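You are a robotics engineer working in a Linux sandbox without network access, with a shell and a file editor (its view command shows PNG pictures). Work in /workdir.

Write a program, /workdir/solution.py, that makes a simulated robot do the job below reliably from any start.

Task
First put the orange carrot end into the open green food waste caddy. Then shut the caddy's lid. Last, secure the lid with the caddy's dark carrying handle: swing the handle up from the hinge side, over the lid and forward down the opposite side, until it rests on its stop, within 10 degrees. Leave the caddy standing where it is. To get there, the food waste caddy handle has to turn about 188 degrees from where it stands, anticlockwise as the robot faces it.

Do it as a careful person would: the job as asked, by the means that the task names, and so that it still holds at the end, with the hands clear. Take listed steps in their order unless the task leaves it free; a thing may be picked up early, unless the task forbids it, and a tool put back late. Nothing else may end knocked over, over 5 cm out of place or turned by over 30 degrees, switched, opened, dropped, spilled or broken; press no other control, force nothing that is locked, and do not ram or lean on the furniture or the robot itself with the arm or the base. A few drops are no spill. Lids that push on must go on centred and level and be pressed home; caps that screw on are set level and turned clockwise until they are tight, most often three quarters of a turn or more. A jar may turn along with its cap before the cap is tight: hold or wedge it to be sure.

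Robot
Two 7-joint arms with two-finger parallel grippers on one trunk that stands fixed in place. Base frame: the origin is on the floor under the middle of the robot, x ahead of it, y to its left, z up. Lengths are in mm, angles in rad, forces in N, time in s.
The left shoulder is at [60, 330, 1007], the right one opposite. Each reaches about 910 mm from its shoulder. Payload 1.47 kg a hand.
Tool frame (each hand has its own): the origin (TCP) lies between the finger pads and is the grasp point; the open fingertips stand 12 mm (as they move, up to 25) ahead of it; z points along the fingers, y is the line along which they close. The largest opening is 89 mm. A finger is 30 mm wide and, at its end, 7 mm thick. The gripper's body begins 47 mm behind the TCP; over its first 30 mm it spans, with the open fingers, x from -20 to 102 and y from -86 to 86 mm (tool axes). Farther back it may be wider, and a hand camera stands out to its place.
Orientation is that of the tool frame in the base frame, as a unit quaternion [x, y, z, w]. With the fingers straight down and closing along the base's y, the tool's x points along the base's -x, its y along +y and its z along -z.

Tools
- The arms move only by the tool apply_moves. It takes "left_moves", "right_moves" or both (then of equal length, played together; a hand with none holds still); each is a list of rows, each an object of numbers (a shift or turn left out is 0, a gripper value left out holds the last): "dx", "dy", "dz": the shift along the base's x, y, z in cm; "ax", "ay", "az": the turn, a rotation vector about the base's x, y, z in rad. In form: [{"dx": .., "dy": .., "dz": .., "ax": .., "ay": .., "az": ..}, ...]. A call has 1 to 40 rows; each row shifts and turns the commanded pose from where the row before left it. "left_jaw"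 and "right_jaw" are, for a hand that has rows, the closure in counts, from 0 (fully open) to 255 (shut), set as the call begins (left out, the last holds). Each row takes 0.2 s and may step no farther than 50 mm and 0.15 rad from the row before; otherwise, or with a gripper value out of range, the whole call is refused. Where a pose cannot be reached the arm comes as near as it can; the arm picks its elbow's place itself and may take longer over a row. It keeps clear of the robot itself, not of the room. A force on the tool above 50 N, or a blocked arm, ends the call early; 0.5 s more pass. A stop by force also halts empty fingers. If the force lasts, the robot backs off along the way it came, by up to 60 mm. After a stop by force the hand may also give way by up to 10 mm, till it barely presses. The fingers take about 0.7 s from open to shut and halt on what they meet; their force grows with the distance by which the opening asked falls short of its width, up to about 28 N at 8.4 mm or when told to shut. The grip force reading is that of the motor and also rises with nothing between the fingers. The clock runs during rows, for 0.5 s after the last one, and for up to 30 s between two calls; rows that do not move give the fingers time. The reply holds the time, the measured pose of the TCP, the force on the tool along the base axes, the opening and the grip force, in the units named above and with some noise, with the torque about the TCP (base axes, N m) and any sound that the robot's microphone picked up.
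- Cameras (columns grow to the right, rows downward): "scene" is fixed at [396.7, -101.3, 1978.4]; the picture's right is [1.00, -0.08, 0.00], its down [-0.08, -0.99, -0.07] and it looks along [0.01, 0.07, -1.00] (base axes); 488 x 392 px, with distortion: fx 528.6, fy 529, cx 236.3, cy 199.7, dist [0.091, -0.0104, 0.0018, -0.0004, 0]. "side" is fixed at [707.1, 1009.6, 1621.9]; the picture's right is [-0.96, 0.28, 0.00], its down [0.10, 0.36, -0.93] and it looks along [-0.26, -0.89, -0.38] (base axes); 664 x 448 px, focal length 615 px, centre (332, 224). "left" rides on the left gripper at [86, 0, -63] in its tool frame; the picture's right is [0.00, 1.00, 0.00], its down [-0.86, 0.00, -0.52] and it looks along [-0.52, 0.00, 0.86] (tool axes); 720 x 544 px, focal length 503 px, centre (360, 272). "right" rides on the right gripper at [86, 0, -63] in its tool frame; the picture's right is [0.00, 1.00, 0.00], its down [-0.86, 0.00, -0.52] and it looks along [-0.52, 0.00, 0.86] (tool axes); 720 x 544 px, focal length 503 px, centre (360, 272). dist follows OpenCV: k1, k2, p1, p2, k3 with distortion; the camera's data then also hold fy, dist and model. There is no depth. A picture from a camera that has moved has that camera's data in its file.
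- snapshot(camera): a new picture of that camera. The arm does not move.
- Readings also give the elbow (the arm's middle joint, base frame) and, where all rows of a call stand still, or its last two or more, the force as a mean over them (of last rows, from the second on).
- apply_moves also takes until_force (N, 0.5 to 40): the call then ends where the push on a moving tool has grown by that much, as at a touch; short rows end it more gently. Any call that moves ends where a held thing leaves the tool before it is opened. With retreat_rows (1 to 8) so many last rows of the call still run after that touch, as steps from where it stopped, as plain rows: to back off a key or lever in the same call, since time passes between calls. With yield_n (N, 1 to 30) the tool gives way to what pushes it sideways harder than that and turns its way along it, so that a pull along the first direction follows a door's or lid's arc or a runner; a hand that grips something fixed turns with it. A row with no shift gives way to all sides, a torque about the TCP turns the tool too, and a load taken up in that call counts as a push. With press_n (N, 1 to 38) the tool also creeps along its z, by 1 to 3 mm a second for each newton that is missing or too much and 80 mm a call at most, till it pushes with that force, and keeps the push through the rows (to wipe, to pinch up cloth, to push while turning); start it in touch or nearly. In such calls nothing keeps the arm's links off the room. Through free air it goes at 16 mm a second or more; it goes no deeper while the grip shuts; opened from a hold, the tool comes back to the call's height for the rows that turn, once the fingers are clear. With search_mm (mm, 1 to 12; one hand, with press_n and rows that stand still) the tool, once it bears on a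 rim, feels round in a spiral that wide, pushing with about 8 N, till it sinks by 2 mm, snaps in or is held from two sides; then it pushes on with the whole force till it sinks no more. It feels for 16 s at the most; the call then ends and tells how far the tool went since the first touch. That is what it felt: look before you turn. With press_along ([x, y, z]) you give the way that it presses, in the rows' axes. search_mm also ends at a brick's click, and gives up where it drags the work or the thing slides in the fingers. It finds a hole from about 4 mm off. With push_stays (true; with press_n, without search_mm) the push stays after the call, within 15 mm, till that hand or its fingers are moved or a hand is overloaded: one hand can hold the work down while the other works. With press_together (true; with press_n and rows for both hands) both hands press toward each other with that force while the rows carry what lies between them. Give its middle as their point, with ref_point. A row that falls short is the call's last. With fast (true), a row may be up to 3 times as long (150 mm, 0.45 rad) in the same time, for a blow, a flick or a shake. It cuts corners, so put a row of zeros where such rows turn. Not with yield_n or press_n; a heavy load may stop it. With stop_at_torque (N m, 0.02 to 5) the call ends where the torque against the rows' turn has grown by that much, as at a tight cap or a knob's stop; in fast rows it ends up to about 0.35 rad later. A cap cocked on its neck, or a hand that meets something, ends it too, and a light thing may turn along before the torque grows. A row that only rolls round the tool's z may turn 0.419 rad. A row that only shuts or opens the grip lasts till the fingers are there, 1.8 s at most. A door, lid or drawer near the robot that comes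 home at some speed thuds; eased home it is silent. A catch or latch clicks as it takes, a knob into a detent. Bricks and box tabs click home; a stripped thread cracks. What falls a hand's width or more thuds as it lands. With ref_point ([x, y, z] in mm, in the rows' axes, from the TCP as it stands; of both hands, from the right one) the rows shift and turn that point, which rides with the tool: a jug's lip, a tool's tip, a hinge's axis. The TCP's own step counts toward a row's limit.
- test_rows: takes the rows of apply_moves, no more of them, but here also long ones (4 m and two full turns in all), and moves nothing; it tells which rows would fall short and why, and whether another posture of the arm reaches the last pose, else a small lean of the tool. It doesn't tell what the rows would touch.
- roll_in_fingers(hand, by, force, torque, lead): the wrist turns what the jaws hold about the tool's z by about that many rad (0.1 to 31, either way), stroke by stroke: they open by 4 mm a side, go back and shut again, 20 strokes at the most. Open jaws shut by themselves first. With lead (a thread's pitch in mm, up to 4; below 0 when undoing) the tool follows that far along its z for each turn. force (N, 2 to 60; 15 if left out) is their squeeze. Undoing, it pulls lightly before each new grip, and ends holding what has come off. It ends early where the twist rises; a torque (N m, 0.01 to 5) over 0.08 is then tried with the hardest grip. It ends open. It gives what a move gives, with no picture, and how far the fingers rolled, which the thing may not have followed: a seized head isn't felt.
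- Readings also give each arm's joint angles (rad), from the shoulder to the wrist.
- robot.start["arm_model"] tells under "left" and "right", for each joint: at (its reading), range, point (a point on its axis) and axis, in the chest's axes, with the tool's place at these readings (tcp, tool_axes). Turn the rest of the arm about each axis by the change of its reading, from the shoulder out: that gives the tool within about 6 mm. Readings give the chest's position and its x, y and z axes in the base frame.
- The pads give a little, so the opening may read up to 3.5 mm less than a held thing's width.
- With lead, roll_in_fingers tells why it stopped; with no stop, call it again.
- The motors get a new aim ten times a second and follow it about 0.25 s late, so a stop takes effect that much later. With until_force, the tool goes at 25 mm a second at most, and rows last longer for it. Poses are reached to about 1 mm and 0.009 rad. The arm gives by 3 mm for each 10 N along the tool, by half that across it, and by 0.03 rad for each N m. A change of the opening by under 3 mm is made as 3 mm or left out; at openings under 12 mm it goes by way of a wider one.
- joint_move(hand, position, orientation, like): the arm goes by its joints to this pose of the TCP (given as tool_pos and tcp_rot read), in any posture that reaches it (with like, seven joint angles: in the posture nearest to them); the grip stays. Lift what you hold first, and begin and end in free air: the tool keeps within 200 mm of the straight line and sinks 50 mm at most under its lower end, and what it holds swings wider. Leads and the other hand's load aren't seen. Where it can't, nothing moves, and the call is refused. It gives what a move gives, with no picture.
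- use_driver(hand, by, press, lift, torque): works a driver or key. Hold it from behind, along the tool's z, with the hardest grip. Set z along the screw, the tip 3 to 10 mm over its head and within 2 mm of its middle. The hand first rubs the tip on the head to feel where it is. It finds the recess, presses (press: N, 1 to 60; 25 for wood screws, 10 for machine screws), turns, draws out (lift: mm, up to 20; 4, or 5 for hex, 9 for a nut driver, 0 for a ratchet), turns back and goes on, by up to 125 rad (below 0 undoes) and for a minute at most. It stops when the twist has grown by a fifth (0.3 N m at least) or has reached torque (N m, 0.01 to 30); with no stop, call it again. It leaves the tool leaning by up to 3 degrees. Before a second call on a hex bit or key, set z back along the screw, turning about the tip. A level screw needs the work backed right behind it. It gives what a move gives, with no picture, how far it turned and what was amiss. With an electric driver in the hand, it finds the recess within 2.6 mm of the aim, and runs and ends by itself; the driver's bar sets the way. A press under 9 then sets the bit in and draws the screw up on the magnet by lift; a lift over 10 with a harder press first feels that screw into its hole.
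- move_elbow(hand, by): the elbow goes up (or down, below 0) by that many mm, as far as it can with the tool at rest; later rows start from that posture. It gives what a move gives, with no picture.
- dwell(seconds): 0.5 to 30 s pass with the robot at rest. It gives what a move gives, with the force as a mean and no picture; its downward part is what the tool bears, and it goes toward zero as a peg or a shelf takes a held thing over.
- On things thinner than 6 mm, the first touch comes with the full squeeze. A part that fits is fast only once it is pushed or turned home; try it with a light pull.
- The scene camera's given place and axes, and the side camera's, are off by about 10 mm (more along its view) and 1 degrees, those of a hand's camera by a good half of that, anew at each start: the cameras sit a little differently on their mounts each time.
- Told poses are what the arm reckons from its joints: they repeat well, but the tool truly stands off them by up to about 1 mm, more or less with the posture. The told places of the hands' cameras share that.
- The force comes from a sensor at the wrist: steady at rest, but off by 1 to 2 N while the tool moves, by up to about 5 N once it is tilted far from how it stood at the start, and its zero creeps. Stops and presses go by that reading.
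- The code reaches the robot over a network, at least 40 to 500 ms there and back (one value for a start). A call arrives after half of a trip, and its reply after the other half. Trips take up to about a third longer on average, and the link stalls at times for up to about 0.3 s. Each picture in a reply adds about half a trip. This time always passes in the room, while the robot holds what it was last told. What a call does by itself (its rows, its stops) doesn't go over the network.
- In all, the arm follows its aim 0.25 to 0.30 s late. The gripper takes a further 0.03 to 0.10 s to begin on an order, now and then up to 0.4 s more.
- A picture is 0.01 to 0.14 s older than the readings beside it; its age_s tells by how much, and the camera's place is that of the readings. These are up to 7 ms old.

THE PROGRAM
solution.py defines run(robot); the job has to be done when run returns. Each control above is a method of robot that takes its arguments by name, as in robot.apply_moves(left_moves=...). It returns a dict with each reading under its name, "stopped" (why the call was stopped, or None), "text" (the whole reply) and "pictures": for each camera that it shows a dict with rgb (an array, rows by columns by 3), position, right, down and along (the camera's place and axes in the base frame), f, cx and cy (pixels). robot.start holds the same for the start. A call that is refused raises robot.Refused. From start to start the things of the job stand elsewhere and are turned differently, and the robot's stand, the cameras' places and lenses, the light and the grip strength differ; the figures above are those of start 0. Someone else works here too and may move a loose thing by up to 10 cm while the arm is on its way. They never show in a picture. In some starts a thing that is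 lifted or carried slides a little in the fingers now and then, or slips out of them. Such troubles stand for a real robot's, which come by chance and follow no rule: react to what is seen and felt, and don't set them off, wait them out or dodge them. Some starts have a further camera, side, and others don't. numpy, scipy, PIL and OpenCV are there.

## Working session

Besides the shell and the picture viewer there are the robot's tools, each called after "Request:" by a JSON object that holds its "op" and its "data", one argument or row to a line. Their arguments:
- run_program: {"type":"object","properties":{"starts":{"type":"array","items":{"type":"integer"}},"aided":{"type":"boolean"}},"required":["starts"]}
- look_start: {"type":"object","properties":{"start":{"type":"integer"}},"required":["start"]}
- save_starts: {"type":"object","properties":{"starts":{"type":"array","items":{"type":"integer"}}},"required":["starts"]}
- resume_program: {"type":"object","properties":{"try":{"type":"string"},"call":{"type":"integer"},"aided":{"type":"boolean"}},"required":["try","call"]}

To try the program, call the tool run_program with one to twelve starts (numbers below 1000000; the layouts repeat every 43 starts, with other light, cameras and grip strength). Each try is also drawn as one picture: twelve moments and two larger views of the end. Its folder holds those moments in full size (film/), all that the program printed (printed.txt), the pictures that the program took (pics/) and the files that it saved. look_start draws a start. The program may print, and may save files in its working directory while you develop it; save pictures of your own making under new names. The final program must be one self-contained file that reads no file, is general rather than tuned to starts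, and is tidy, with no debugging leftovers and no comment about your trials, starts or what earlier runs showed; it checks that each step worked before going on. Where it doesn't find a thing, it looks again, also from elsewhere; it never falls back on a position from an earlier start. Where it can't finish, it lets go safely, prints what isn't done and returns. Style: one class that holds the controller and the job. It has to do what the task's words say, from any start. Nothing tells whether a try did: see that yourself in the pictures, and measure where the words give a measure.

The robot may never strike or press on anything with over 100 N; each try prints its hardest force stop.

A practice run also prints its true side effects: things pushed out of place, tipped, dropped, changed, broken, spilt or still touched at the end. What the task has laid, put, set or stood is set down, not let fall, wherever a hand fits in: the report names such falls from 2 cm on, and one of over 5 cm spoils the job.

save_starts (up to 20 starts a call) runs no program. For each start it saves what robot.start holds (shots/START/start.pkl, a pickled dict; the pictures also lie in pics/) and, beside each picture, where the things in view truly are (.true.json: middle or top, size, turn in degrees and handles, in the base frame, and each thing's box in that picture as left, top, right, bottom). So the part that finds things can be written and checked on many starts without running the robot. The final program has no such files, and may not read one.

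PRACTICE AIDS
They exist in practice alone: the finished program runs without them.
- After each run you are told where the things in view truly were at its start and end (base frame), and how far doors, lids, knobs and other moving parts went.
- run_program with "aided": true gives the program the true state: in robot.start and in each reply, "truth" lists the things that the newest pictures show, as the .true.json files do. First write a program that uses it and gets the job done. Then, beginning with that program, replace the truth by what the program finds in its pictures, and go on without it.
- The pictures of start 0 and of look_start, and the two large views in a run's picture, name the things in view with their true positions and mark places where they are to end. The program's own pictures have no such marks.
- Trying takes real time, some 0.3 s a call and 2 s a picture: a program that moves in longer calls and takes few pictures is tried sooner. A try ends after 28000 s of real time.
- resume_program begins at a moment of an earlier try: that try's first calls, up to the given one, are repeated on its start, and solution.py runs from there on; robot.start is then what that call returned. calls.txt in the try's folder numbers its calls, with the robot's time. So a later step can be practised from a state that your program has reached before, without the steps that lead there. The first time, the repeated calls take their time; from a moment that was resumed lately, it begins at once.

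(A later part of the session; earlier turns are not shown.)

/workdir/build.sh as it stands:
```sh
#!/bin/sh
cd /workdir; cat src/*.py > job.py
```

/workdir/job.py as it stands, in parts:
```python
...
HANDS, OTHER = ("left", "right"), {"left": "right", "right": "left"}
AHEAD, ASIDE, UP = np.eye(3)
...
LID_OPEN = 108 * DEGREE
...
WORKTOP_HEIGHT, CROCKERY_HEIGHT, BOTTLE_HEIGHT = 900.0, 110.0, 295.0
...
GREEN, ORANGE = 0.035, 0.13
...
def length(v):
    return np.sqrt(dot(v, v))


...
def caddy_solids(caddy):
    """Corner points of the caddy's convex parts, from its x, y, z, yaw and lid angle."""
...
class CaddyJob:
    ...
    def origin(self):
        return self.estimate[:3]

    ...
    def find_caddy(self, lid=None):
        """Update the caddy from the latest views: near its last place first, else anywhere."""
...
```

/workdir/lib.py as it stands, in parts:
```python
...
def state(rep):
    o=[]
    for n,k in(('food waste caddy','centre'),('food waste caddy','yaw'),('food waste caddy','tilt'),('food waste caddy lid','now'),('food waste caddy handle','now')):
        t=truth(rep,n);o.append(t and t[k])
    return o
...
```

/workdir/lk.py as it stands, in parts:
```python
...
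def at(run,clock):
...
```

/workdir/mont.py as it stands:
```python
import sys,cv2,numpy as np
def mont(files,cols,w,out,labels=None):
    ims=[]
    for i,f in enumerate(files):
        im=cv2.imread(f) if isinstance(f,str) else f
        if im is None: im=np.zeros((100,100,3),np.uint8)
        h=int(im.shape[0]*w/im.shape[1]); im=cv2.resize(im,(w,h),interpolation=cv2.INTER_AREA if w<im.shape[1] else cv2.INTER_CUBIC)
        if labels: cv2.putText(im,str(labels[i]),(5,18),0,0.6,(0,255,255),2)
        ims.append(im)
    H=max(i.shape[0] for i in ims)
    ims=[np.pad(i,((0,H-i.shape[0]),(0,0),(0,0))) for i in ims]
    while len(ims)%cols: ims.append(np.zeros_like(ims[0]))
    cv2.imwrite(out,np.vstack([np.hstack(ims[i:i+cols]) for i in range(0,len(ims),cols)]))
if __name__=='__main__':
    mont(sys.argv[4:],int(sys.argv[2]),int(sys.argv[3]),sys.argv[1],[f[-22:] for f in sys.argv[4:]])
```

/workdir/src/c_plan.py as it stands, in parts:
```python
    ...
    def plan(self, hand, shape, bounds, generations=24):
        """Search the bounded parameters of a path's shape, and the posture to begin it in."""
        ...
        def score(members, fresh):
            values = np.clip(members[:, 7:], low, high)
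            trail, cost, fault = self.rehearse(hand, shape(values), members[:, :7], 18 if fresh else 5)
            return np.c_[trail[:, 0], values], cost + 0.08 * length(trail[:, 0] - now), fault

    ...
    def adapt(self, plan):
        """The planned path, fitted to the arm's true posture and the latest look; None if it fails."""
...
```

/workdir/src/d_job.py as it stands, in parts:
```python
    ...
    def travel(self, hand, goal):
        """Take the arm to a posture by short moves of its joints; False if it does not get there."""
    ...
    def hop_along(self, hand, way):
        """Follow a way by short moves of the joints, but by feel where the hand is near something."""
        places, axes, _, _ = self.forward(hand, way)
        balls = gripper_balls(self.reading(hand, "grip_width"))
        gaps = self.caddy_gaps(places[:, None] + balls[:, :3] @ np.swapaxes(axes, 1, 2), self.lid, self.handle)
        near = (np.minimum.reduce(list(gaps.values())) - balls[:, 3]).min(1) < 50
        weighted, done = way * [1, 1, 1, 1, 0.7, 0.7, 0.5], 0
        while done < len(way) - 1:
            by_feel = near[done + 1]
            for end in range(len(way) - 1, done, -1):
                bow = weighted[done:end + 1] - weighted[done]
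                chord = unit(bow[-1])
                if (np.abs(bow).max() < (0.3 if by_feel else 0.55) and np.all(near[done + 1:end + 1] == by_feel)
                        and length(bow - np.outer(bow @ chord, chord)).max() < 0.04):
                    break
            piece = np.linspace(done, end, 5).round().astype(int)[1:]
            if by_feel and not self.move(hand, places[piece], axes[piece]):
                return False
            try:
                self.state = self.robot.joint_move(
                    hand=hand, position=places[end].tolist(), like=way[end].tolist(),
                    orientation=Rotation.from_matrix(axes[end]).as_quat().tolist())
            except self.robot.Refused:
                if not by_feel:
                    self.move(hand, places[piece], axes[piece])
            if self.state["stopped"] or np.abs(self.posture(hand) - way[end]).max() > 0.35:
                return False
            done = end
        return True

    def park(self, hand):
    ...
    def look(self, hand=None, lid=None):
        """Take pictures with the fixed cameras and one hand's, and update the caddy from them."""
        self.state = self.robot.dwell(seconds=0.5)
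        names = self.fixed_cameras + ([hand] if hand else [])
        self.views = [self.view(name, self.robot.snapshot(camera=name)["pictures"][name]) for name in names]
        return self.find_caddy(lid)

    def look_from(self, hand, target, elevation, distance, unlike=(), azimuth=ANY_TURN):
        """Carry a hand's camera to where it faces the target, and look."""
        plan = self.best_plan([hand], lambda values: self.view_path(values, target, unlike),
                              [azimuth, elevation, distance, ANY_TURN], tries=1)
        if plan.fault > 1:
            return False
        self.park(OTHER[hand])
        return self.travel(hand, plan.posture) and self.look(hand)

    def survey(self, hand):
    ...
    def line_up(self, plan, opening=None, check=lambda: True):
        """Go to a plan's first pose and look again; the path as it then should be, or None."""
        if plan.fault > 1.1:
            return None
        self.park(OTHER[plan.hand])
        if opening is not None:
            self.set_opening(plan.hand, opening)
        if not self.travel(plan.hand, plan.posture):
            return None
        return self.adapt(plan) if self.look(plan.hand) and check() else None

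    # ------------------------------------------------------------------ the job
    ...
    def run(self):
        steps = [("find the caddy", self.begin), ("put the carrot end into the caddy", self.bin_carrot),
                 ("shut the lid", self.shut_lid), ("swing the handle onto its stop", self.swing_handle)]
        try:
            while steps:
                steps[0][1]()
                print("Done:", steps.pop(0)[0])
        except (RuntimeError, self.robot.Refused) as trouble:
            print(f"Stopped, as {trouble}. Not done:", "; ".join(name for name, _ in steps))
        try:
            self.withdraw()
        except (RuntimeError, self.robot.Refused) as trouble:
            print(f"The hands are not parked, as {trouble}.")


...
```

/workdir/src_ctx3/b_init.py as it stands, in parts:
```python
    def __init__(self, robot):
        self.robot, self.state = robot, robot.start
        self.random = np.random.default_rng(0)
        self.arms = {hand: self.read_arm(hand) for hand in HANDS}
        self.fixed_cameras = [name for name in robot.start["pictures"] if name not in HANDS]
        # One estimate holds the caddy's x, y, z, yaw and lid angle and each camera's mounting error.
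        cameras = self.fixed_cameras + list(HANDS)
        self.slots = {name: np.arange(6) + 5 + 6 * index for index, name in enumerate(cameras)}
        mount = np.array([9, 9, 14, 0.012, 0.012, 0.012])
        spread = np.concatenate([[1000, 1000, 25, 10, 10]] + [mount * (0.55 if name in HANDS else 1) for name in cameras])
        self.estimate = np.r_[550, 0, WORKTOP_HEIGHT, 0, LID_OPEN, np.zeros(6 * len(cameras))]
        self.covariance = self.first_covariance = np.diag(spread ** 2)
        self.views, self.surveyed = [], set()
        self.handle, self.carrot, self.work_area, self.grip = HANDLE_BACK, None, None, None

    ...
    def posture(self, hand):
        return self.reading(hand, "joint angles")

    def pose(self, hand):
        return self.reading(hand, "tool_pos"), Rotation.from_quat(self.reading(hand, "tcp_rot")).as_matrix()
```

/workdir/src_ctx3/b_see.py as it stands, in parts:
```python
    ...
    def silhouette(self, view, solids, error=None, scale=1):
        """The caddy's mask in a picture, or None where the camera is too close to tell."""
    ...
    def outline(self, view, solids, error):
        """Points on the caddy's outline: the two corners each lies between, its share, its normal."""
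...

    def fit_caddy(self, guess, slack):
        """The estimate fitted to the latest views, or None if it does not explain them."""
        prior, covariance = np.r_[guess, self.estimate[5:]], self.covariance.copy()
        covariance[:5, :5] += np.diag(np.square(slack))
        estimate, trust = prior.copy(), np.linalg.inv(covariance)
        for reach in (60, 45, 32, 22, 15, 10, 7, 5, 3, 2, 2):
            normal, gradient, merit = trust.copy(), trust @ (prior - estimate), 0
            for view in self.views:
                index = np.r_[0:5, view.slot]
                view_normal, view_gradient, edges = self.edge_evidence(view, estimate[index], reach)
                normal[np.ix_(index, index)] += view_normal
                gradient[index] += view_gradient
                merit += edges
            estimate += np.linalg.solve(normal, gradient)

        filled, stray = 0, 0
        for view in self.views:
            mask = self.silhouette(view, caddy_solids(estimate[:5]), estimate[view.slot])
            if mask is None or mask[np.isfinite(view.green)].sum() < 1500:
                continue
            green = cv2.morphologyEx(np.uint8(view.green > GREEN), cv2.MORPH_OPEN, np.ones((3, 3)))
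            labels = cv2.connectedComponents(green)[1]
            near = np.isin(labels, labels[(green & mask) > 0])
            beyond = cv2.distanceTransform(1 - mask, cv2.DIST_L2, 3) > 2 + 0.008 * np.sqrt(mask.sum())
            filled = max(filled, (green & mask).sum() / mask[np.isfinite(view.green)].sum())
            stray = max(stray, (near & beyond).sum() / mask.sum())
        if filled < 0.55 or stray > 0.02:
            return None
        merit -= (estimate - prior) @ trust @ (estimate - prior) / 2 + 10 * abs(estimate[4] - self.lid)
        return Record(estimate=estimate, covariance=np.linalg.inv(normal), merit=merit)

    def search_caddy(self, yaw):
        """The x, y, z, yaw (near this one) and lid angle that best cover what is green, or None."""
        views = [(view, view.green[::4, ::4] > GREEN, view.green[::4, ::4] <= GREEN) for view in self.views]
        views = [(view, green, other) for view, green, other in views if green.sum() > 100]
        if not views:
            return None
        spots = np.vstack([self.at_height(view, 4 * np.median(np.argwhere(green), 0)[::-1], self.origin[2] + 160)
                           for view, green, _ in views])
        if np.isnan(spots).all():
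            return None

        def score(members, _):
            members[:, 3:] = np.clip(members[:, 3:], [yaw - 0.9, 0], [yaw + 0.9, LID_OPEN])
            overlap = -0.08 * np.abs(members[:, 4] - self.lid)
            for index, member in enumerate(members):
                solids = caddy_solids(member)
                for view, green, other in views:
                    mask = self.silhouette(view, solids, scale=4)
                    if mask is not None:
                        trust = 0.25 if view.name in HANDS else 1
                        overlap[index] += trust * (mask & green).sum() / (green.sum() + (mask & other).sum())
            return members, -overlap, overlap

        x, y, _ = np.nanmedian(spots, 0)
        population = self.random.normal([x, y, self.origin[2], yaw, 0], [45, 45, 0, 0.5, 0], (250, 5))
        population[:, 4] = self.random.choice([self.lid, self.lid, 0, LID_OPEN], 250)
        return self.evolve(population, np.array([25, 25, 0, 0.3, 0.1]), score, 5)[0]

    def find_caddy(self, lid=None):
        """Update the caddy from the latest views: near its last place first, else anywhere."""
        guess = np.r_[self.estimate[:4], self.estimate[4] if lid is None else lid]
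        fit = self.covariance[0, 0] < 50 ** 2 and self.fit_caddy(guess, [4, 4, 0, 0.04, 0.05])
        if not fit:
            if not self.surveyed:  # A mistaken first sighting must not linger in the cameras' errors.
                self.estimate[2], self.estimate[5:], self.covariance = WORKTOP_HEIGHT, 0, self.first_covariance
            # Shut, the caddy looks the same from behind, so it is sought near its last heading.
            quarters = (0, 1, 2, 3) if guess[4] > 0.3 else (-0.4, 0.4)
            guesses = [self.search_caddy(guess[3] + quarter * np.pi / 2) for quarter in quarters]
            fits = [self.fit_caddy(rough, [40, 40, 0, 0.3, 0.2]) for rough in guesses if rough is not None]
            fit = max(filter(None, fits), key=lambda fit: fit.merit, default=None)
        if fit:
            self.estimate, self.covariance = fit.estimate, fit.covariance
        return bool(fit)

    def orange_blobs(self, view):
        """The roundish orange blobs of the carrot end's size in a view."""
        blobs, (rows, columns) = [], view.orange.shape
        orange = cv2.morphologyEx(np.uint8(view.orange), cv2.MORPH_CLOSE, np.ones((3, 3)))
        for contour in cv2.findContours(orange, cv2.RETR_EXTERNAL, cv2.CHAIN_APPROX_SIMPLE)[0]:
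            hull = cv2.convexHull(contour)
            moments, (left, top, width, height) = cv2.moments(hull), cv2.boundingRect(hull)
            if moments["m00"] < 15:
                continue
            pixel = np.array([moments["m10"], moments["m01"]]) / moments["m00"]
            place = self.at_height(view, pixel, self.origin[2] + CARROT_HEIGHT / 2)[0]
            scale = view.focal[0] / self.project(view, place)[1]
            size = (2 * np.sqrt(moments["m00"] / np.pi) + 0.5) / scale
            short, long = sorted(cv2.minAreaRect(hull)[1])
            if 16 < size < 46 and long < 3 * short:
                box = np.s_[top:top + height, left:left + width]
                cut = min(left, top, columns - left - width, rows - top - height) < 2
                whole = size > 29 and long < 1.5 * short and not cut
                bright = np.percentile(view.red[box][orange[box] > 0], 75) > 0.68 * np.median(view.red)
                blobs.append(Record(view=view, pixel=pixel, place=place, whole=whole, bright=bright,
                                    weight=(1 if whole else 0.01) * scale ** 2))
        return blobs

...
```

View /workdir/view/b.png

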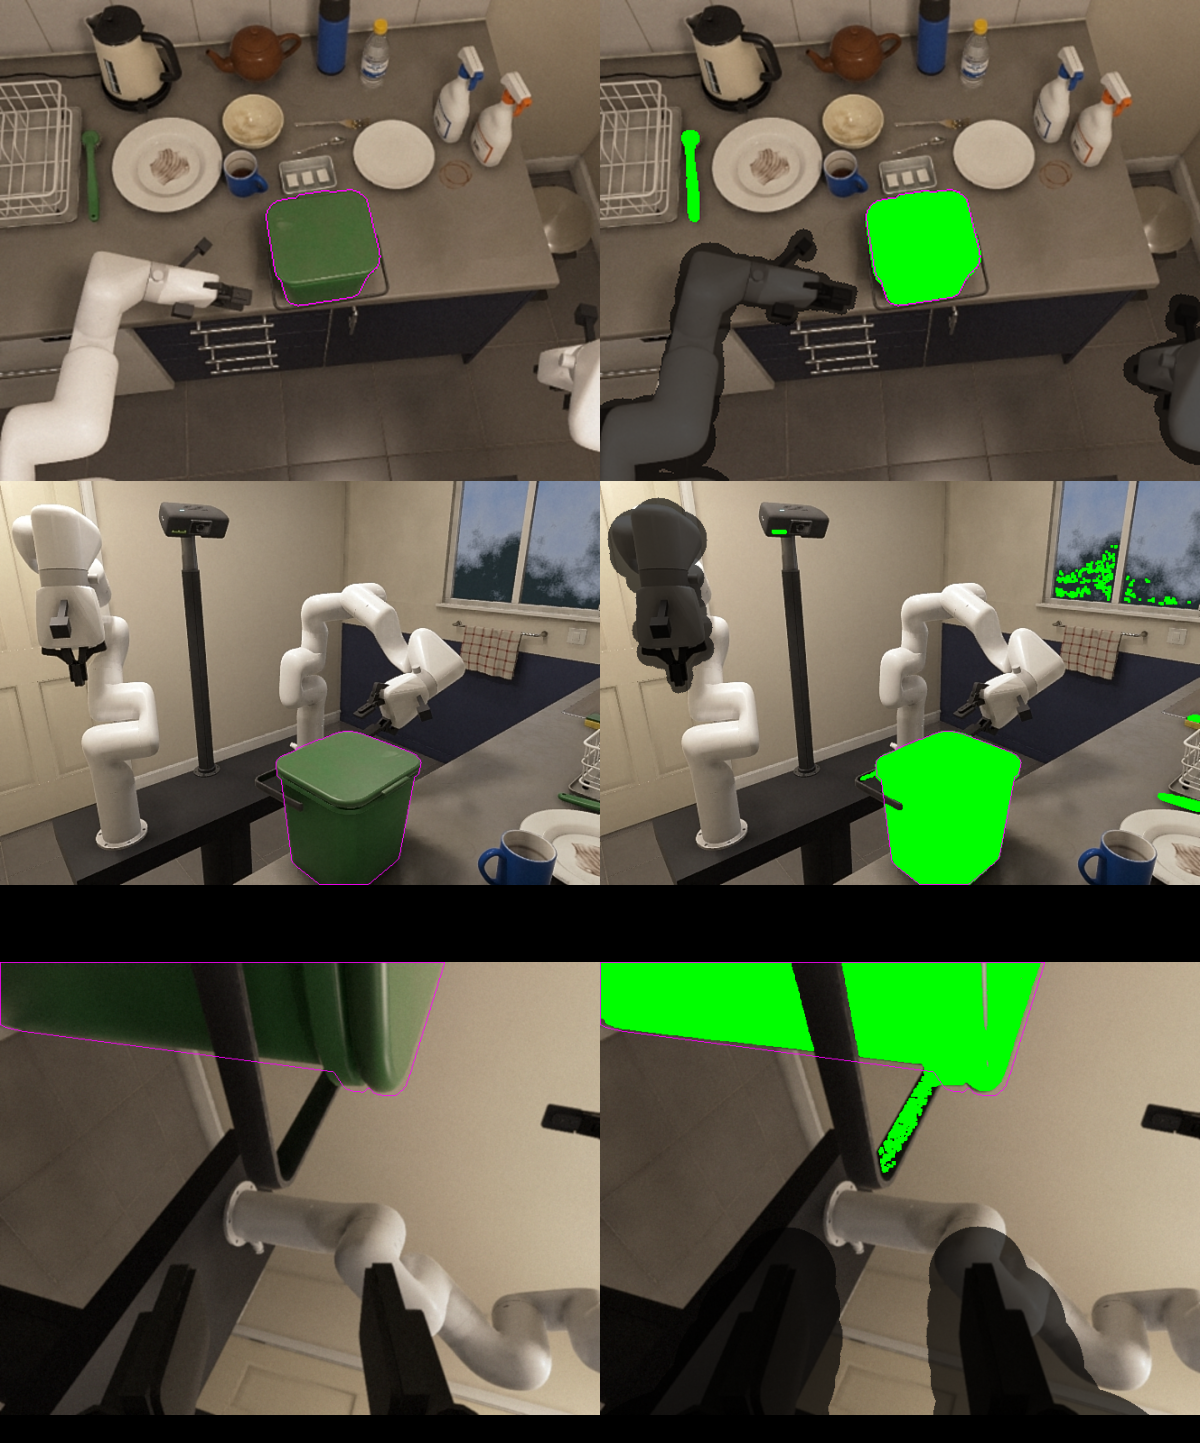

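View /workdir/view/a.png

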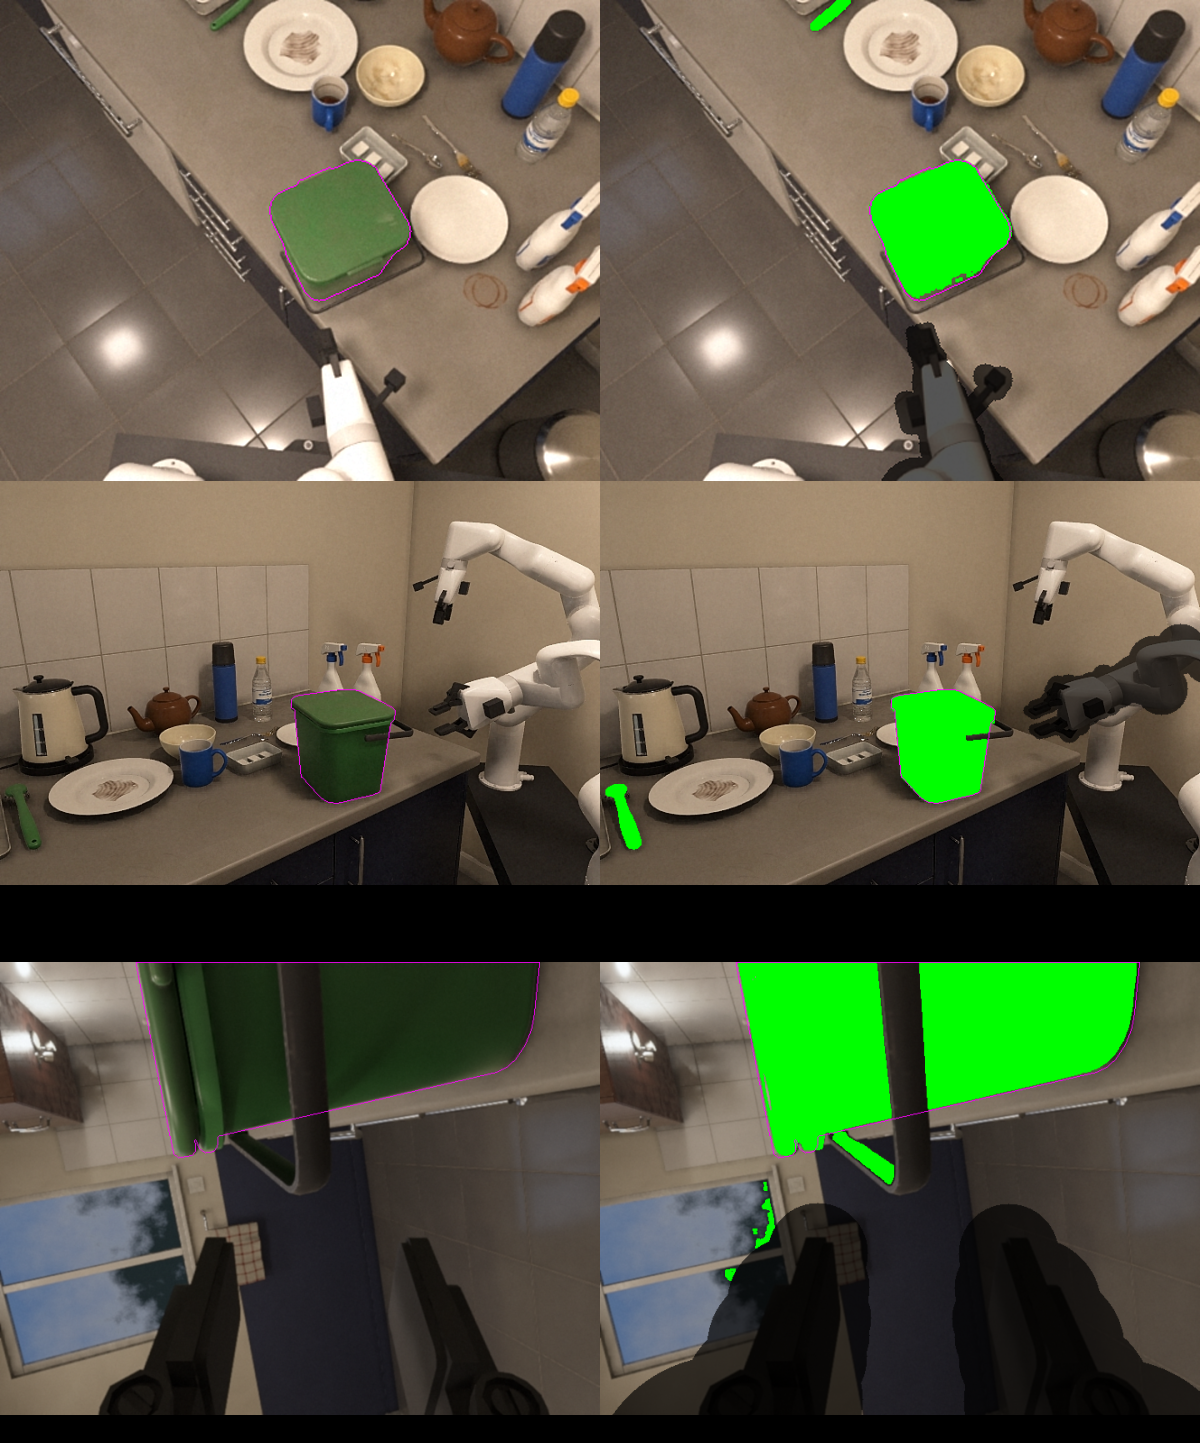

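```bash
cd /workdir; python - <<'E'
p='src/b_see.py';s=open(p).read()
a=s.index('        filled, stray = 0, 0\n');b=s.index('        merit -= (estimate - prior)')
s=s[:a]+'''        if not self.explains(estimate):
            return None
'''+s[b:]
s=s.replace('''    def fit_caddy(self''','''    def explains(self, estimate):
        """Whether the caddy so placed is green in the latest views and little green adjoins it.

        One view may be outvoted, as other green things or a reflection can touch its outline.
        """
        filled, vote = 0, 0
        for view in self.views:
            mask = self.silhouette(view, caddy_solids(estimate[:5]), estimate[view.slot])
            visible = 0 if mask is None else mask[np.isfinite(view.green)].sum()
            if visible < 1500:
                continue
            green = cv2.morphologyEx(np.uint8(view.green > GREEN), cv2.MORPH_OPEN, np.ones((3, 3)))
            labels = cv2.connectedComponents(green)[1]
            beyond = cv2.distanceTransform(1 - mask, cv2.DIST_L2, 3) > 2 + 0.008 * np.sqrt(mask.sum())
            stray = (np.isin(labels, labels[(green & mask) > 0]) & beyond).sum() / mask.sum()
            filled = max(filled, (green & mask).sum() / visible)
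            weight = visible / mask.sum() * (0.5 if view.name in HANDS else 1)
            vote += weight * np.interp(stray, [0.01, 0.03, 0.1, 0.25], [1, -0.5, -0.8, -4])
        return filled > 0.55 and vote > 0

    def fit_caddy(self''')
open(p,'w').write(s)

p='src/b_init.py';s=open(p).read()
s=s.replace("self.views, self.surveyed = [], set()","self.views, self.surveyed, self.dead_ends = [], set(), {hand: [] for hand in HANDS}")
open(p,'w').write(s)

p='src/c_plan.py';s=open(p).read()
s=s.replace('''            return np.c_[trail[:, 0], values], cost + 0.08''','''            for posture in self.dead_ends[hand]:
                cost += 1.5 * np.maximum(0, 1 - length(trail[:, 0] - posture))
            return np.c_[trail[:, 0], values], cost + 0.08''')
open(p,'w').write(s)

p='src/d_job.py';s=open(p).read()
s=s.replace('''            if self.state["stopped"] or np.abs(self.posture(hand) - way[end]).max() > 0.35:
                return False
''','''            astray = end < len(way) - 1 and np.abs(self.posture(hand) - way[end]).max() > 0.35
            if self.state["stopped"] or astray:
                return False
''').replace('''            done = end
        return True
''','''            done = end
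        return length(self.pose(hand)[0] - places[-1]) < 40
''')
s=s.replace('''        return self.travel(hand, plan.posture) and self.look(hand)
''','''        if self.travel(hand, plan.posture) and self.look(hand):
            return True
        self.dead_ends[hand].append(plan.posture)
        return False
''')
s=s.replace('''        if not self.travel(plan.hand, plan.posture):
            return None
        return self.adapt(plan) if self.look(plan.hand) and check() else None
''','''        self.dead_ends[plan.hand].append(plan.posture)
        if self.travel(plan.hand, plan.posture) and self.look(plan.hand) and check():
            return self.adapt(plan)
        return None
''')
open(p,'w').write(s)
E
./build.sh; python lk.py 024_start15 215.0 | tail -4; python lk.py 023_start3 218.8 | tail -4; cat tsee.py
```

```text
True
scene filled 0.9773435287453979 stray 0.0 7062
side filled 0.9842210959166109 stray 0.0035861145644066174 20914
left filled 0.8272792919878416 stray 0.0402875039884461 59547
True
scene filled 0.9563063063063063 stray 0.0 8880
side filled 0.9658044717229285 stray 0.0 11405
left filled 0.8654265458940208 stray 0.01959855969898207 80261
from off import *
def one(a):
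    s,drop=a
    d=pickle.load(open(f'shots/{s}/start.pkl','rb'));T=tload(s);ps=tpose(T)
    for k in drop:del d['pictures'][k]
    j=CaddyJob(Record(start=d));t=time.time()
    j.views=[j.view(n,p) for n,p in d['pictures'].items()];ok=j.find_caddy();j.spot_carrot();c=j.carrot
    car=np.array([t for t in T if t['name']=='carrot end'][0]['centre'])
    y=np.degrees((j.estimate[3]-ps[3]/1000+np.pi)%(2*np.pi)-np.pi)
    if ok and length(j.origin-ps[:3])<30 and abs(y)<3 and abs(np.degrees(j.estimate[4])-108)<3 and c is not None and length(c-car)<35 and time.time()-t<9:return None
    return f"{s} {drop} {ok} err {j.origin-ps[:3]} yaw {y:.1f} lid {np.degrees(j.estimate[4]):.1f} sd {np.sqrt(np.diag(j.covariance)[:3]).round()} carrot {None if c is None else (c-car).round()} {time.time()-t:.1f}s"
from multiprocessing import Pool
with Pool(2) as p:
    for r in p.imap(one,[(s,k) for k in([],['side']) for s in range(30)]):
        if r:print(r,flush=True)
```

```bash
cd /workdir; sed -i 's/dead_ends/tried/g' src/*.py; python - <<'E'
p='src/d_job.py';s=open(p).read()
s=s.replace('''            while steps:
                steps[0][1]()
''','''            while steps:
                self.tried = {hand: [] for hand in HANDS}
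                steps[0][1]()
''')
open(p,'w').write(s)
E
./build.sh; cat > moved.py <<'E'
# pretend the caddy was moved: perturb the estimate, refit
from off import *
from lk import at
import re
def one(a):
    run,clock,drop,seed=a;rg=np.random.default_rng(seed)
    j,P=at(run,clock);P=[x for x in P if x[0]!=drop];j.views=[j.view(n,p) for n,p in P]
    if not j.find_caddy() and not j.find_caddy(0.04):return f'{a} base fail'
    t=j.estimate.copy();d=rg.uniform(10,100);an=rg.uniform(0,7);j.estimate[:2]+=d*np.array([np.cos(an),np.sin(an)]);j.estimate[3]+=rg.normal()*.2
    j.views=[j.view(n,p) for n,p in P];ok=j.find_caddy();e=j.estimate[:5]-t[:5];e[3:]=np.degrees(e[3:])
    if not ok or np.abs(e).max()>2.5:return f'{a} d {d:.0f} {ok} {e} lid {np.degrees(t[4]):.0f}'
J=[]
for d in sorted(glob.glob('runs/02[34]_*')):
    C=[float(m) for m in re.findall(r'\[\s*(\S+)\] look ',open(d+'/dev.txt').read())][3:]
    for i,c in enumerate(C):J.append((d[5:],c,'side' if (i+len(J)//7)%2 else '',len(J)))
from multiprocessing import Pool
print(len(J))
with Pool(2) as p:
    for r in p.imap(one,J):
        if r:print(r,flush=True)
E
timeout 560 python moved.py
```

```text
131
('023_start11', 160.5, '', 4) d 95 True [   0.269    1.963    0.396  182.379 -109.821] lid 108
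('023_start11', 186.1, '', 6) d 58 True [-1.466  3.919  0.006 -8.574 -4.51 ] lid 1
('023_start22', 178.6, 'side', 13) d 88 True [   0.237    0.288    0.267  182.707 -110.4  ] lid 108
('023_start22', 241.7, 'side', 16) d 61 True [-1.249 -0.148 -0.048  1.832  2.56 ] lid 2
('023_start3', 75.7, 'side', 19) d 48 True [ 7.767  4.008 -0.003 -0.033 -3.263] lid 108
('023_start3', 146.5, 'side', 22) d 43 True [ 0.615  2.97   0.571 -3.575  0.   ] lid 108
('023_start5', 141.8, '', 31) d 91 True [   0.002   -0.493   -0.133   -0.983 -108.077] lid 108
('023_start8', 154.9, '', 41) d 96 True [   0.265   -0.473    0.282  178.421 -110.352] lid 108
('023_start8', 178.4, 'side', 43) d 69 True [33.576 29.289  0.255 -6.174 13.942] lid -0
('023_start9', 153.7, 'side', 50) d 81 True [   1.508    0.687    0.104  180.006 -110.386] lid 108
('024_start12', 171.4, '', 59) d 63 True [1.653 0.127 0.084 3.37  0.   ] lid 108
('024_start15', 88.3, 'side', 75) d 29 True [ 1.625  3.265 -0.025  0.893  0.866] lid 108
('024_start16', 176.5, 'side', 91) d 35 True [ 5.165  4.276  0.072 -3.632 -8.643] lid 1
('024_start17', 158.2, '', 98) d 95 True [  -2.293    0.952   -0.116   -0.268 -105.111] lid 108
('024_start18', 143.8, 'side', 107) d 68 True [   0.091    4.375    0.074  178.785 -110.439] lid 108
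```

```bash
cd /workdir; timeout 500 python tsee.py
```

```text
6 ['side'] True err [ 3.79  5.67 -5.92] yaw 0.4 lid 108.1 sd [11.  6.  9.] carrot None 3.3s
```

```bash
cd /workdir; python - <<'E'
p='src/b_see.py';s=open(p).read()
s=s.replace('''    def search_caddy(self, yaw):
        """The x, y, z, yaw (near this one) and lid angle that best cover what is green, or None."""
''','''    def search_caddy(self, yaw, lids):
        """The x, y, z, yaw (near this one) and lid angle (between these) that best cover the green."""
''')
s=s.replace('''[yaw - 0.9, 0], [yaw + 0.9, LID_OPEN])
            overlap = -0.08 * np.abs(members[:, 4] - self.lid)
''','''[yaw - 0.9, lids[0]], [yaw + 0.9, lids[1]])
            overlap = np.zeros(len(members))
''')
s=s.replace('''        population[:, 4] = self.random.choice([self.lid, self.lid, 0, LID_OPEN], 250)
''','''        population[:, 4] = self.random.uniform(lids[0] - 0.5, lids[1] + 0.5, 250)
''')
s=s.replace('''        merit -= (estimate - prior) @ trust @ (estimate - prior) / 2 + 10 * abs(estimate[4] - self.lid)
''','''        merit -= (estimate - prior) @ trust @ (estimate - prior) / 2
''')
a=s.index('    def find_caddy');b=s.index('    def orange_blobs')
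s=s[:a]+'''    def find_caddy(self, lid=None):
        """Update the caddy from the latest views: near its last place first, else anywhere."""
        guess = np.r_[self.estimate[:4], self.estimate[4] if lid is None else lid]
        doubt = np.sqrt(self.covariance[0, 0] + self.covariance[1, 1])
        fit = self.fit_caddy(guess, [4, 4, 0, 0.04, 0.05]) if doubt < 70 else None
        if not fit or length((fit.estimate[:4] - guess[:4]) * [1, 1, 0, 100]) > 8 + 3 * doubt:
            if not self.surveyed:  # A mistaken first sighting must not linger in the cameras' errors.
                self.estimate[2], self.estimate[5:], self.covariance = WORKTOP_HEIGHT, 0, self.first_covariance
            # Shut, the caddy looks the same from behind, so a known one is sought near its last heading.
            yaws = guess[3] + (np.array([-0.4, 0, 0.4]) if self.surveyed else np.pi / 2 * np.arange(4))
            guesses = [fit.estimate[:5]] if fit else []
            for lids in ((guess[4], guess[4]), (0, LID_OPEN)):
                guesses += [self.search_caddy(yaw, lids) for yaw in yaws]
                fits = [self.fit_caddy(rough, [40, 40, 0, 0.3, 0.1]) for rough in guesses if rough is not None]
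                fit, guesses = max(filter(None, fits), key=lambda fit: fit.merit, default=None), []
                if fit:
                    break
        if fit:
            self.estimate, self.covariance = fit.estimate, fit.covariance
        return bool(fit)

'''+s[b:]
open(p,'w').write(s)
p='src/d_job.py';s=open(p).read()
s=s.replace('''        if self.travel(plan.hand, plan.posture) and self.look(plan.hand) and check():
            return self.adapt(plan)
        return None
''','''        expected = self.origin.copy()
        if self.travel(plan.hand, plan.posture) and self.look(plan.hand) and length(self.origin - expected) < 15:
            return self.adapt(plan) if check() else None
        self.look(plan.hand)
        self.look_from(plan.hand, self.origin + 170 * UP, (0.5, 1.45), (400, 520))
        return None
''')
open(p,'w').write(s)
E
./build.sh; timeout 570 python moved.py
```

```text
131
('023_start11', 160.5, '', 4) d 95 True [   0.501    0.725   -0.636    2.549 -105.537] lid 108
('023_start5', 141.8, '', 31) d 91 True [ 9.524  7.765  0.005 82.899 -4.571] lid 108
('023_start9', 153.7, 'side', 50) d 81 True [ -2.058  19.003  -0.057 -90.609 -17.473] lid 108
```

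```bash
cd /workdir; timeout 500 python tsee.py
```

```text
6 ['side'] True err [ 3.82  5.68 -6.03] yaw 0.3 lid 108.1 sd [11.  6.  9.] carrot None 2.9s
```

```bash
cd /workdir; python - <<'E'
p='src/b_see.py';s=open(p).read()
s=s.replace("np.array([-0.4, 0, 0.4]) if self.surveyed else np.pi / 2 * np.arange(4))","np.zeros(3) if self.surveyed else np.pi / 2 * np.arange(4))")
s=s.replace("[yaw - 0.9, lids[0]], [yaw + 0.9, lids[1]]","[yaw - 0.8, lids[0]], [yaw + 0.8, lids[1]]")
open(p,'w').write(s)
E
./build.sh; timeout 570 python moved.py;  timeout 500 python tsee.py
```

```text
131
('023_start11', 160.5, '', 4) d 95 True [   0.497    0.721   -0.637    2.548 -105.536] lid 108
('023_start5', 141.8, '', 31) d 91 True [   0.016   -0.471   -0.126   -0.967 -108.12 ] lid 108
6 ['side'] True err [ 3.84  5.68 -6.05] yaw 0.3 lid 108.1 sd [11.  6.  9.] carrot None 2.8s
```

Request:
{"op": "run_program", "data": {
  "starts": [15,23,24,25,26,27,28,29],
  "aided": true
}}

```text
start 15: the program ran to its end; ended at 237 s after 108 calls; force stops 0; side effects: none; picture: runs/025_start15/film.png
truly, at the start (base frame, mm): carrot end middle [741.0, 110.0, 912.0], turned -55.0 degrees; food waste caddy middle [627.0, -71.0, 994.0], turned 93.0 degrees; food waste caddy lid middle [497.0, -78.0, 1179.0], turned to 108.0 degrees (shut 0.0, open 108.0); food waste caddy handle middle [533.0, -76.0, 1053.0], turned to -94.0 degrees (shut -94.0, open 94.0)
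truly, at the end (base frame, mm): food waste caddy middle [625.0, -73.0, 994.0], turned 94.0 degrees; food waste caddy lid middle [626.0, -73.0, 1095.0], turned to -0.0 degrees (shut 0.0, open 108.0); food waste caddy handle middle [719.0, -67.0, 1053.0], turned to 94.0 degrees (shut -94.0, open 94.0)
truly, parts that move: food waste caddy lid turns from 0 (shut) to 108 (open) degrees: 108 at the start, -0 to 108 on the way, -0 at the end; food waste caddy handle turns from -94 (shut) to 94 (open) degrees: -94 at the start, -94 to 94 on the way, 94 at the end; top kitchen unit drawer slides from 0 (shut) to 460 (open) mm: 0 at the start, 0 to 0 on the way, 0 at the end; kettle switch turns from 0 (shut) to 14 (open) degrees: 0 at the start, 0 to 0 on the way, 0 at the end; second kitchen unit drawer slides from 0 (shut) to 460 (open) mm: 0 at the start, 0 to 0 on the way, 0 at the end; limescale spray trigger turns from 0 (shut) to 20 (open) degrees: -0 at the start, -0 to -0 on the way, -0 at the end; spray bottle trigger turns from 0 (shut) to 20 (open) degrees: -0 at the start, -0 to -0 on the way, -0 at the end

start 23: the program ran to its end; ended at 276 s after 113 calls; force stops 0; side effects: none; picture: runs/025_start23/film.png
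truly, at the start (base frame, mm): carrot end middle [604.0, 209.0, 912.0], turned 172.0 degrees; food waste caddy middle [631.0, -192.0, 994.0], turned 104.0 degrees; food waste caddy lid middle [505.0, -224.0, 1179.0], turned to 108.0 degrees (shut 0.0, open 108.0); food waste caddy handle middle [540.0, -215.0, 1053.0], turned to -94.0 degrees (shut -94.0, open 94.0)
truly, at the end (base frame, mm): food waste caddy middle [630.0, -193.0, 994.0], turned 104.0 degrees; food waste caddy lid middle [631.0, -193.0, 1095.0], turned to -0.0 degrees (shut 0.0, open 108.0); food waste caddy handle middle [721.0, -170.0, 1053.0], turned to 94.0 degrees (shut -94.0, open 94.0)
truly, parts that move: food waste caddy lid turns from 0 (shut) to 108 (open) degrees: 108 at the start, -0 to 108 on the way, -0 at the end; food waste caddy handle turns from -94 (shut) to 94 (open) degrees: -94 at the start, -94 to 94 on the way, 94 at the end; top kitchen unit drawer slides from 0 (shut) to 460 (open) mm: 0 at the start, 0 to 0 on the way, 0 at the end; second kitchen unit drawer slides from 0 (shut) to 460 (open) mm: 0 at the start, 0 to 0 on the way, 0 at the end; spray bottle trigger turns from 0 (shut) to 20 (open) degrees: -0 at the start, -0 to -0 on the way, -0 at the end; limescale spray trigger turns from 0 (shut) to 20 (open) degrees: -0 at the start, -0 to -0 on the way, -0 at the end; pan cupboard door turns from 0 (shut) to 108 (open) degrees: 0 at the start, 0 to 0 on the way, 0 at the end

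start 24: the program ran to its end; ended at 237 s after 103 calls; force stops 0; side effects: none; picture: runs/025_start24/film.png
truly, at the start (base frame, mm): carrot end middle [643.0, 195.0, 912.0], turned -31.0 degrees; food waste caddy middle [549.0, -64.0, 994.0], turned -144.0 degrees; food waste caddy lid middle [625.0, -170.0, 1179.0], turned to 108.0 degrees (shut 0.0, open 108.0); food waste caddy handle middle [604.0, -141.0, 1053.0], turned to -94.0 degrees (shut -94.0, open 94.0); spray bottle trigger middle [529.0, -354.0, 1125.0], turned to -0.0 degrees (shut 0.0, open 20.0); limescale spray trigger middle [643.0, -352.0, 1125.0], turned to -0.0 degrees (shut 0.0, open 20.0); spray bottle middle [559.0, -375.0, 1035.0], turned -35.0 degrees; limescale spray middle [672.0, -375.0, 1035.0], turned -39.0 degrees
truly, at the end (base frame, mm): food waste caddy middle [550.0, -65.0, 994.0], turned -144.0 degrees; food waste caddy lid middle [549.0, -64.0, 1095.0], turned to -0.0 degrees (shut 0.0, open 108.0); food waste caddy handle middle [494.0, 10.0, 1053.0], turned to 94.0 degrees (shut -94.0, open 94.0); spray bottle trigger middle [529.0, -354.0, 1125.0], turned to -0.0 degrees (shut 0.0, open 20.0); spray bottle middle [559.0, -375.0, 1035.0], turned -35.0 degrees; limescale spray trigger middle [643.0, -352.0, 1125.0], turned to -0.0 degrees (shut 0.0, open 20.0)
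truly, parts that move: food waste caddy lid turns from 0 (shut) to 108 (open) degrees: 108 at the start, -0 to 108 on the way, -0 at the end; food waste caddy handle turns from -94 (shut) to 94 (open) degrees: -94 at the start, -94 to 94 on the way, 94 at the end; spray bottle trigger turns from 0 (shut) to 20 (open) degrees: -0 at the start, -0 to -0 on the way, -0 at the end; limescale spray trigger turns from 0 (shut) to 20 (open) degrees: -0 at the start, -0 to -0 on the way, -0 at the end; top kitchen unit drawer slides from 0 (shut) to 460 (open) mm: 0 at the start, 0 to 0 on the way, 0 at the end; second kitchen unit drawer slides from 0 (shut) to 460 (open) mm: 0 at the start, 0 to 0 on the way, 0 at the end

start 25: the program ran to its end; ended at 213 s after 100 calls; force stops 0; side effects: none; picture: runs/025_start25/film.png
truly, at the start (base frame, mm): carrot end middle [713.0, 264.0, 912.0], turned 32.0 degrees; food waste caddy middle [501.0, 23.0, 994.0], turned -50.0 degrees; food waste caddy lid middle [601.0, 107.0, 1179.0], turned to 108.0 degrees (shut 0.0, open 108.0); food waste caddy handle middle [573.0, 84.0, 1053.0], turned to -94.0 degrees (shut -94.0, open 94.0); spray bottle trigger middle [458.0, -354.0, 1125.0], turned to -0.0 degrees (shut 0.0, open 20.0); limescale spray trigger middle [573.0, -352.0, 1125.0], turned to -0.0 degrees (shut 0.0, open 20.0); spray bottle middle [488.0, -375.0, 1035.0], turned -35.0 degrees; limescale spray middle [601.0, -375.0, 1035.0], turned -39.0 degrees
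truly, at the end (base frame, mm): food waste caddy middle [503.0, 25.0, 994.0], turned -51.0 degrees; food waste caddy lid middle [502.0, 25.0, 1095.0], turned to -0.0 degrees (shut 0.0, open 108.0); food waste caddy handle middle [430.0, -33.0, 1053.0], turned to 94.0 degrees (shut -94.0, open 94.0); spray bottle trigger middle [458.0, -354.0, 1125.0], turned to -0.0 degrees (shut 0.0, open 20.0); limescale spray trigger middle [573.0, -352.0, 1125.0], turned to -0.0 degrees (shut 0.0, open 20.0); spray bottle middle [488.0, -375.0, 1035.0], turned -35.0 degrees; limescale spray middle [601.0, -375.0, 1035.0], turned -39.0 degrees
truly, parts that move: food waste caddy lid turns from 0 (shut) to 108 (open) degrees: 108 at the start, -0 to 108 on the way, -0 at the end; food waste caddy handle turns from -94 (shut) to 94 (open) degrees: -94 at the start, -94 to 94 on the way, 94 at the end; spray bottle trigger turns from 0 (shut) to 20 (open) degrees: -0 at the start, -0 to -0 on the way, -0 at the end; limescale spray trigger turns from 0 (shut) to 20 (open) degrees: -0 at the start, -0 to -0 on the way, -0 at the end; top kitchen unit drawer slides from 0 (shut) to 460 (open) mm: 0 at the start, 0 to 0 on the way, 0 at the end; second kitchen unit drawer slides from 0 (shut) to 460 (open) mm: 0 at the start, 0 to 0 on the way, 0 at the end

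start 26: the program ran to its end; ended at 233 s after 104 calls; force stops 0; side effects: none; picture: runs/025_start26/film.png
truly, at the start (base frame, mm): carrot end middle [844.0, 371.0, 912.0], turned -59.0 degrees; food waste caddy middle [583.0, 2.0, 994.0], turned -47.0 degrees; food waste caddy lid middle [679.0, 91.0, 1179.0], turned to 108.0 degrees (shut 0.0, open 108.0); food waste caddy handle middle [652.0, 66.0, 1053.0], turned to -94.0 degrees (shut -94.0, open 94.0); spray bottle trigger middle [529.0, -354.0, 1125.0], turned to -0.0 degrees (shut 0.0, open 20.0); spray bottle middle [559.0, -375.0, 1035.0], turned -35.0 degrees; limescale spray middle [672.0, -375.0, 1035.0], turned -39.0 degrees
truly, at the end (base frame, mm): food waste caddy middle [585.0, 4.0, 994.0], turned -48.0 degrees; food waste caddy lid middle [585.0, 3.0, 1095.0], turned to -0.0 degrees (shut 0.0, open 108.0); food waste caddy handle middle [515.0, -58.0, 1053.0], turned to 94.0 degrees (shut -94.0, open 94.0); spray bottle trigger middle [529.0, -354.0, 1125.0], turned to -0.0 degrees (shut 0.0, open 20.0); spray bottle middle [559.0, -375.0, 1035.0], turned -35.0 degrees; limescale spray trigger middle [643.0, -352.0, 1125.0], turned to -0.0 degrees (shut 0.0, open 20.0)
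truly, parts that move: food waste caddy lid turns from 0 (shut) to 108 (open) degrees: 108 at the start, -0 to 108 on the way, -0 at the end; food waste caddy handle turns from -94 (shut) to 94 (open) degrees: -94 at the start, -94 to 94 on the way, 94 at the end; spray bottle trigger turns from 0 (shut) to 20 (open) degrees: -0 at the start, -0 to -0 on the way, -0 at the end; limescale spray trigger turns from 0 (shut) to 20 (open) degrees: -0 at the start, -0 to -0 on the way, -0 at the end; top kitchen unit drawer slides from 0 (shut) to 460 (open) mm: 0 at the start, 0 to 0 on the way, 0 at the end; second kitchen unit drawer slides from 0 (shut) to 460 (open) mm: 0 at the start, 0 to 0 on the way, 0 at the end

start 27: the program ran to its end; ended at 245 s after 112 calls; force stops 0; side effects: none; picture: runs/025_start27/film.png
truly, at the start (base frame, mm): carrot end middle [881.0, 328.0, 912.0], turned -162.0 degrees; food waste caddy middle [585.0, 8.0, 994.0], turned 54.0 degrees; food waste caddy lid middle [479.0, 85.0, 1179.0], turned to 108.0 degrees (shut 0.0, open 108.0); food waste caddy handle middle [509.0, 63.0, 1053.0], turned to -94.0 degrees (shut -94.0, open 94.0); spray bottle trigger middle [529.0, -354.0, 1125.0], turned to -0.0 degrees (shut 0.0, open 20.0); limescale spray trigger middle [643.0, -352.0, 1125.0], turned to -0.0 degrees (shut 0.0, open 20.0); spray bottle middle [559.0, -375.0, 1035.0], turned -35.0 degrees; limescale spray middle [672.0, -375.0, 1035.0], turned -39.0 degrees
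truly, at the end (base frame, mm): food waste caddy middle [584.0, 13.0, 994.0], turned 53.0 degrees; food waste caddy lid middle [584.0, 12.0, 1095.0], turned to -0.0 degrees (shut 0.0, open 108.0); food waste caddy handle middle [659.0, -43.0, 1053.0], turned to 94.0 degrees (shut -94.0, open 94.0); spray bottle trigger middle [529.0, -354.0, 1125.0], turned to -0.0 degrees (shut 0.0, open 20.0); spray bottle middle [559.0, -375.0, 1035.0], turned -35.0 degrees; limescale spray trigger middle [643.0, -352.0, 1125.0], turned to -0.0 degrees (shut 0.0, open 20.0)
truly, parts that move: food waste caddy lid turns from 0 (shut) to 108 (open) degrees: 108 at the start, -0 to 108 on the way, -0 at the end; food waste caddy handle turns from -94 (shut) to 94 (open) degrees: -94 at the start, -94 to 94 on the way, 94 at the end; spray bottle trigger turns from 0 (shut) to 20 (open) degrees: -0 at the start, -0 to -0 on the way, -0 at the end; limescale spray trigger turns from 0 (shut) to 20 (open) degrees: -0 at the start, -0 to -0 on the way, -0 at the end; top kitchen unit drawer slides from 0 (shut) to 460 (open) mm: 0 at the start, 0 to 0 on the way, 0 at the end

start 28: the program ran to its end; ended at 229 s after 110 calls; force stops 0; side effects: none; picture: runs/025_start28/film.png
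truly, at the start (base frame, mm): carrot end middle [533.0, 305.0, 912.0], turned 10.0 degrees; food waste caddy middle [613.0, -73.0, 994.0], turned 152.0 degrees; food waste caddy lid middle [552.0, -188.0, 1179.0], turned to 108.0 degrees (shut 0.0, open 108.0); food waste caddy handle middle [569.0, -156.0, 1053.0], turned to -94.0 degrees (shut -94.0, open 94.0)
truly, at the end (base frame, mm): food waste caddy middle [612.0, -75.0, 994.0], turned 153.0 degrees; food waste caddy lid middle [612.0, -74.0, 1095.0], turned to -0.0 degrees (shut 0.0, open 108.0); food waste caddy handle middle [654.0, 9.0, 1053.0], turned to 94.0 degrees (shut -94.0, open 94.0)
truly, parts that move: food waste caddy lid turns from 0 (shut) to 108 (open) degrees: 108 at the start, -0 to 108 on the way, -0 at the end; food waste caddy handle turns from -94 (shut) to 94 (open) degrees: -94 at the start, -94 to 94 on the way, 94 at the end; top kitchen unit drawer slides from 0 (shut) to 460 (open) mm: 0 at the start, 0 to 0 on the way, 0 at the end; second kitchen unit drawer slides from 0 (shut) to 460 (open) mm: 0 at the start, 0 to 0 on the way, 0 at the end

start 29: the program ran to its end; ended at 225 s after 96 calls; force stops 0; side effects: none; picture: runs/025_start29/film.png
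truly, at the start (base frame, mm): carrot end middle [718.0, 216.0, 912.0], turned -89.0 degrees; food waste caddy middle [565.0, 73.0, 994.0], turned 172.0 degrees; food waste caddy lid middle [547.0, -56.0, 1179.0], turned to 108.0 degrees (shut 0.0, open 108.0); food waste caddy handle middle [552.0, -20.0, 1053.0], turned to -94.0 degrees (shut -94.0, open 94.0); spray bottle trigger middle [458.0, -354.0, 1125.0], turned to -0.0 degrees (shut 0.0, open 20.0); limescale spray trigger middle [573.0, -352.0, 1125.0], turned to -0.0 degrees (shut 0.0, open 20.0); spray bottle middle [488.0, -375.0, 1035.0], turned -35.0 degrees; limescale spray middle [601.0, -375.0, 1035.0], turned -39.0 degrees
truly, at the end (base frame, mm): food waste caddy middle [565.0, 72.0, 994.0], turned 172.0 degrees; food waste caddy lid middle [566.0, 73.0, 1095.0], turned to -0.0 degrees (shut 0.0, open 108.0); food waste caddy handle middle [578.0, 165.0, 1053.0], turned to 94.0 degrees (shut -94.0, open 94.0); spray bottle trigger middle [458.0, -354.0, 1125.0], turned to -0.0 degrees (shut 0.0, open 20.0); limescale spray trigger middle [573.0, -352.0, 1125.0], turned to -0.0 degrees (shut 0.0, open 20.0); spray bottle middle [488.0, -375.0, 1035.0], turned -35.0 degrees; limescale spray middle [601.0, -375.0, 1035.0], turned -39.0 degrees
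truly, parts that move: food waste caddy lid turns from 0 (shut) to 108 (open) degrees: 108 at the start, -0 to 108 on the way, -0 at the end; food waste caddy handle turns from -94 (shut) to 94 (open) degrees: -94 at the start, -94 to 94 on the way, 94 at the end; spray bottle trigger turns from 0 (shut) to 20 (open) degrees: -0 at the start, -0 to -0 on the way, -0 at the end; limescale spray trigger turns from 0 (shut) to 20 (open) degrees: -0 at the start, -0 to -0 on the way, -0 at the end; top kitchen unit drawer slides from 0 (shut) to 460 (open) mm: 0 at the start, 0 to 0 on the way, 0 at the end; second kitchen unit drawer slides from 0 (shut) to 460 (open) mm: 0 at the start, 0 to 0 on the way, 0 at the end
```

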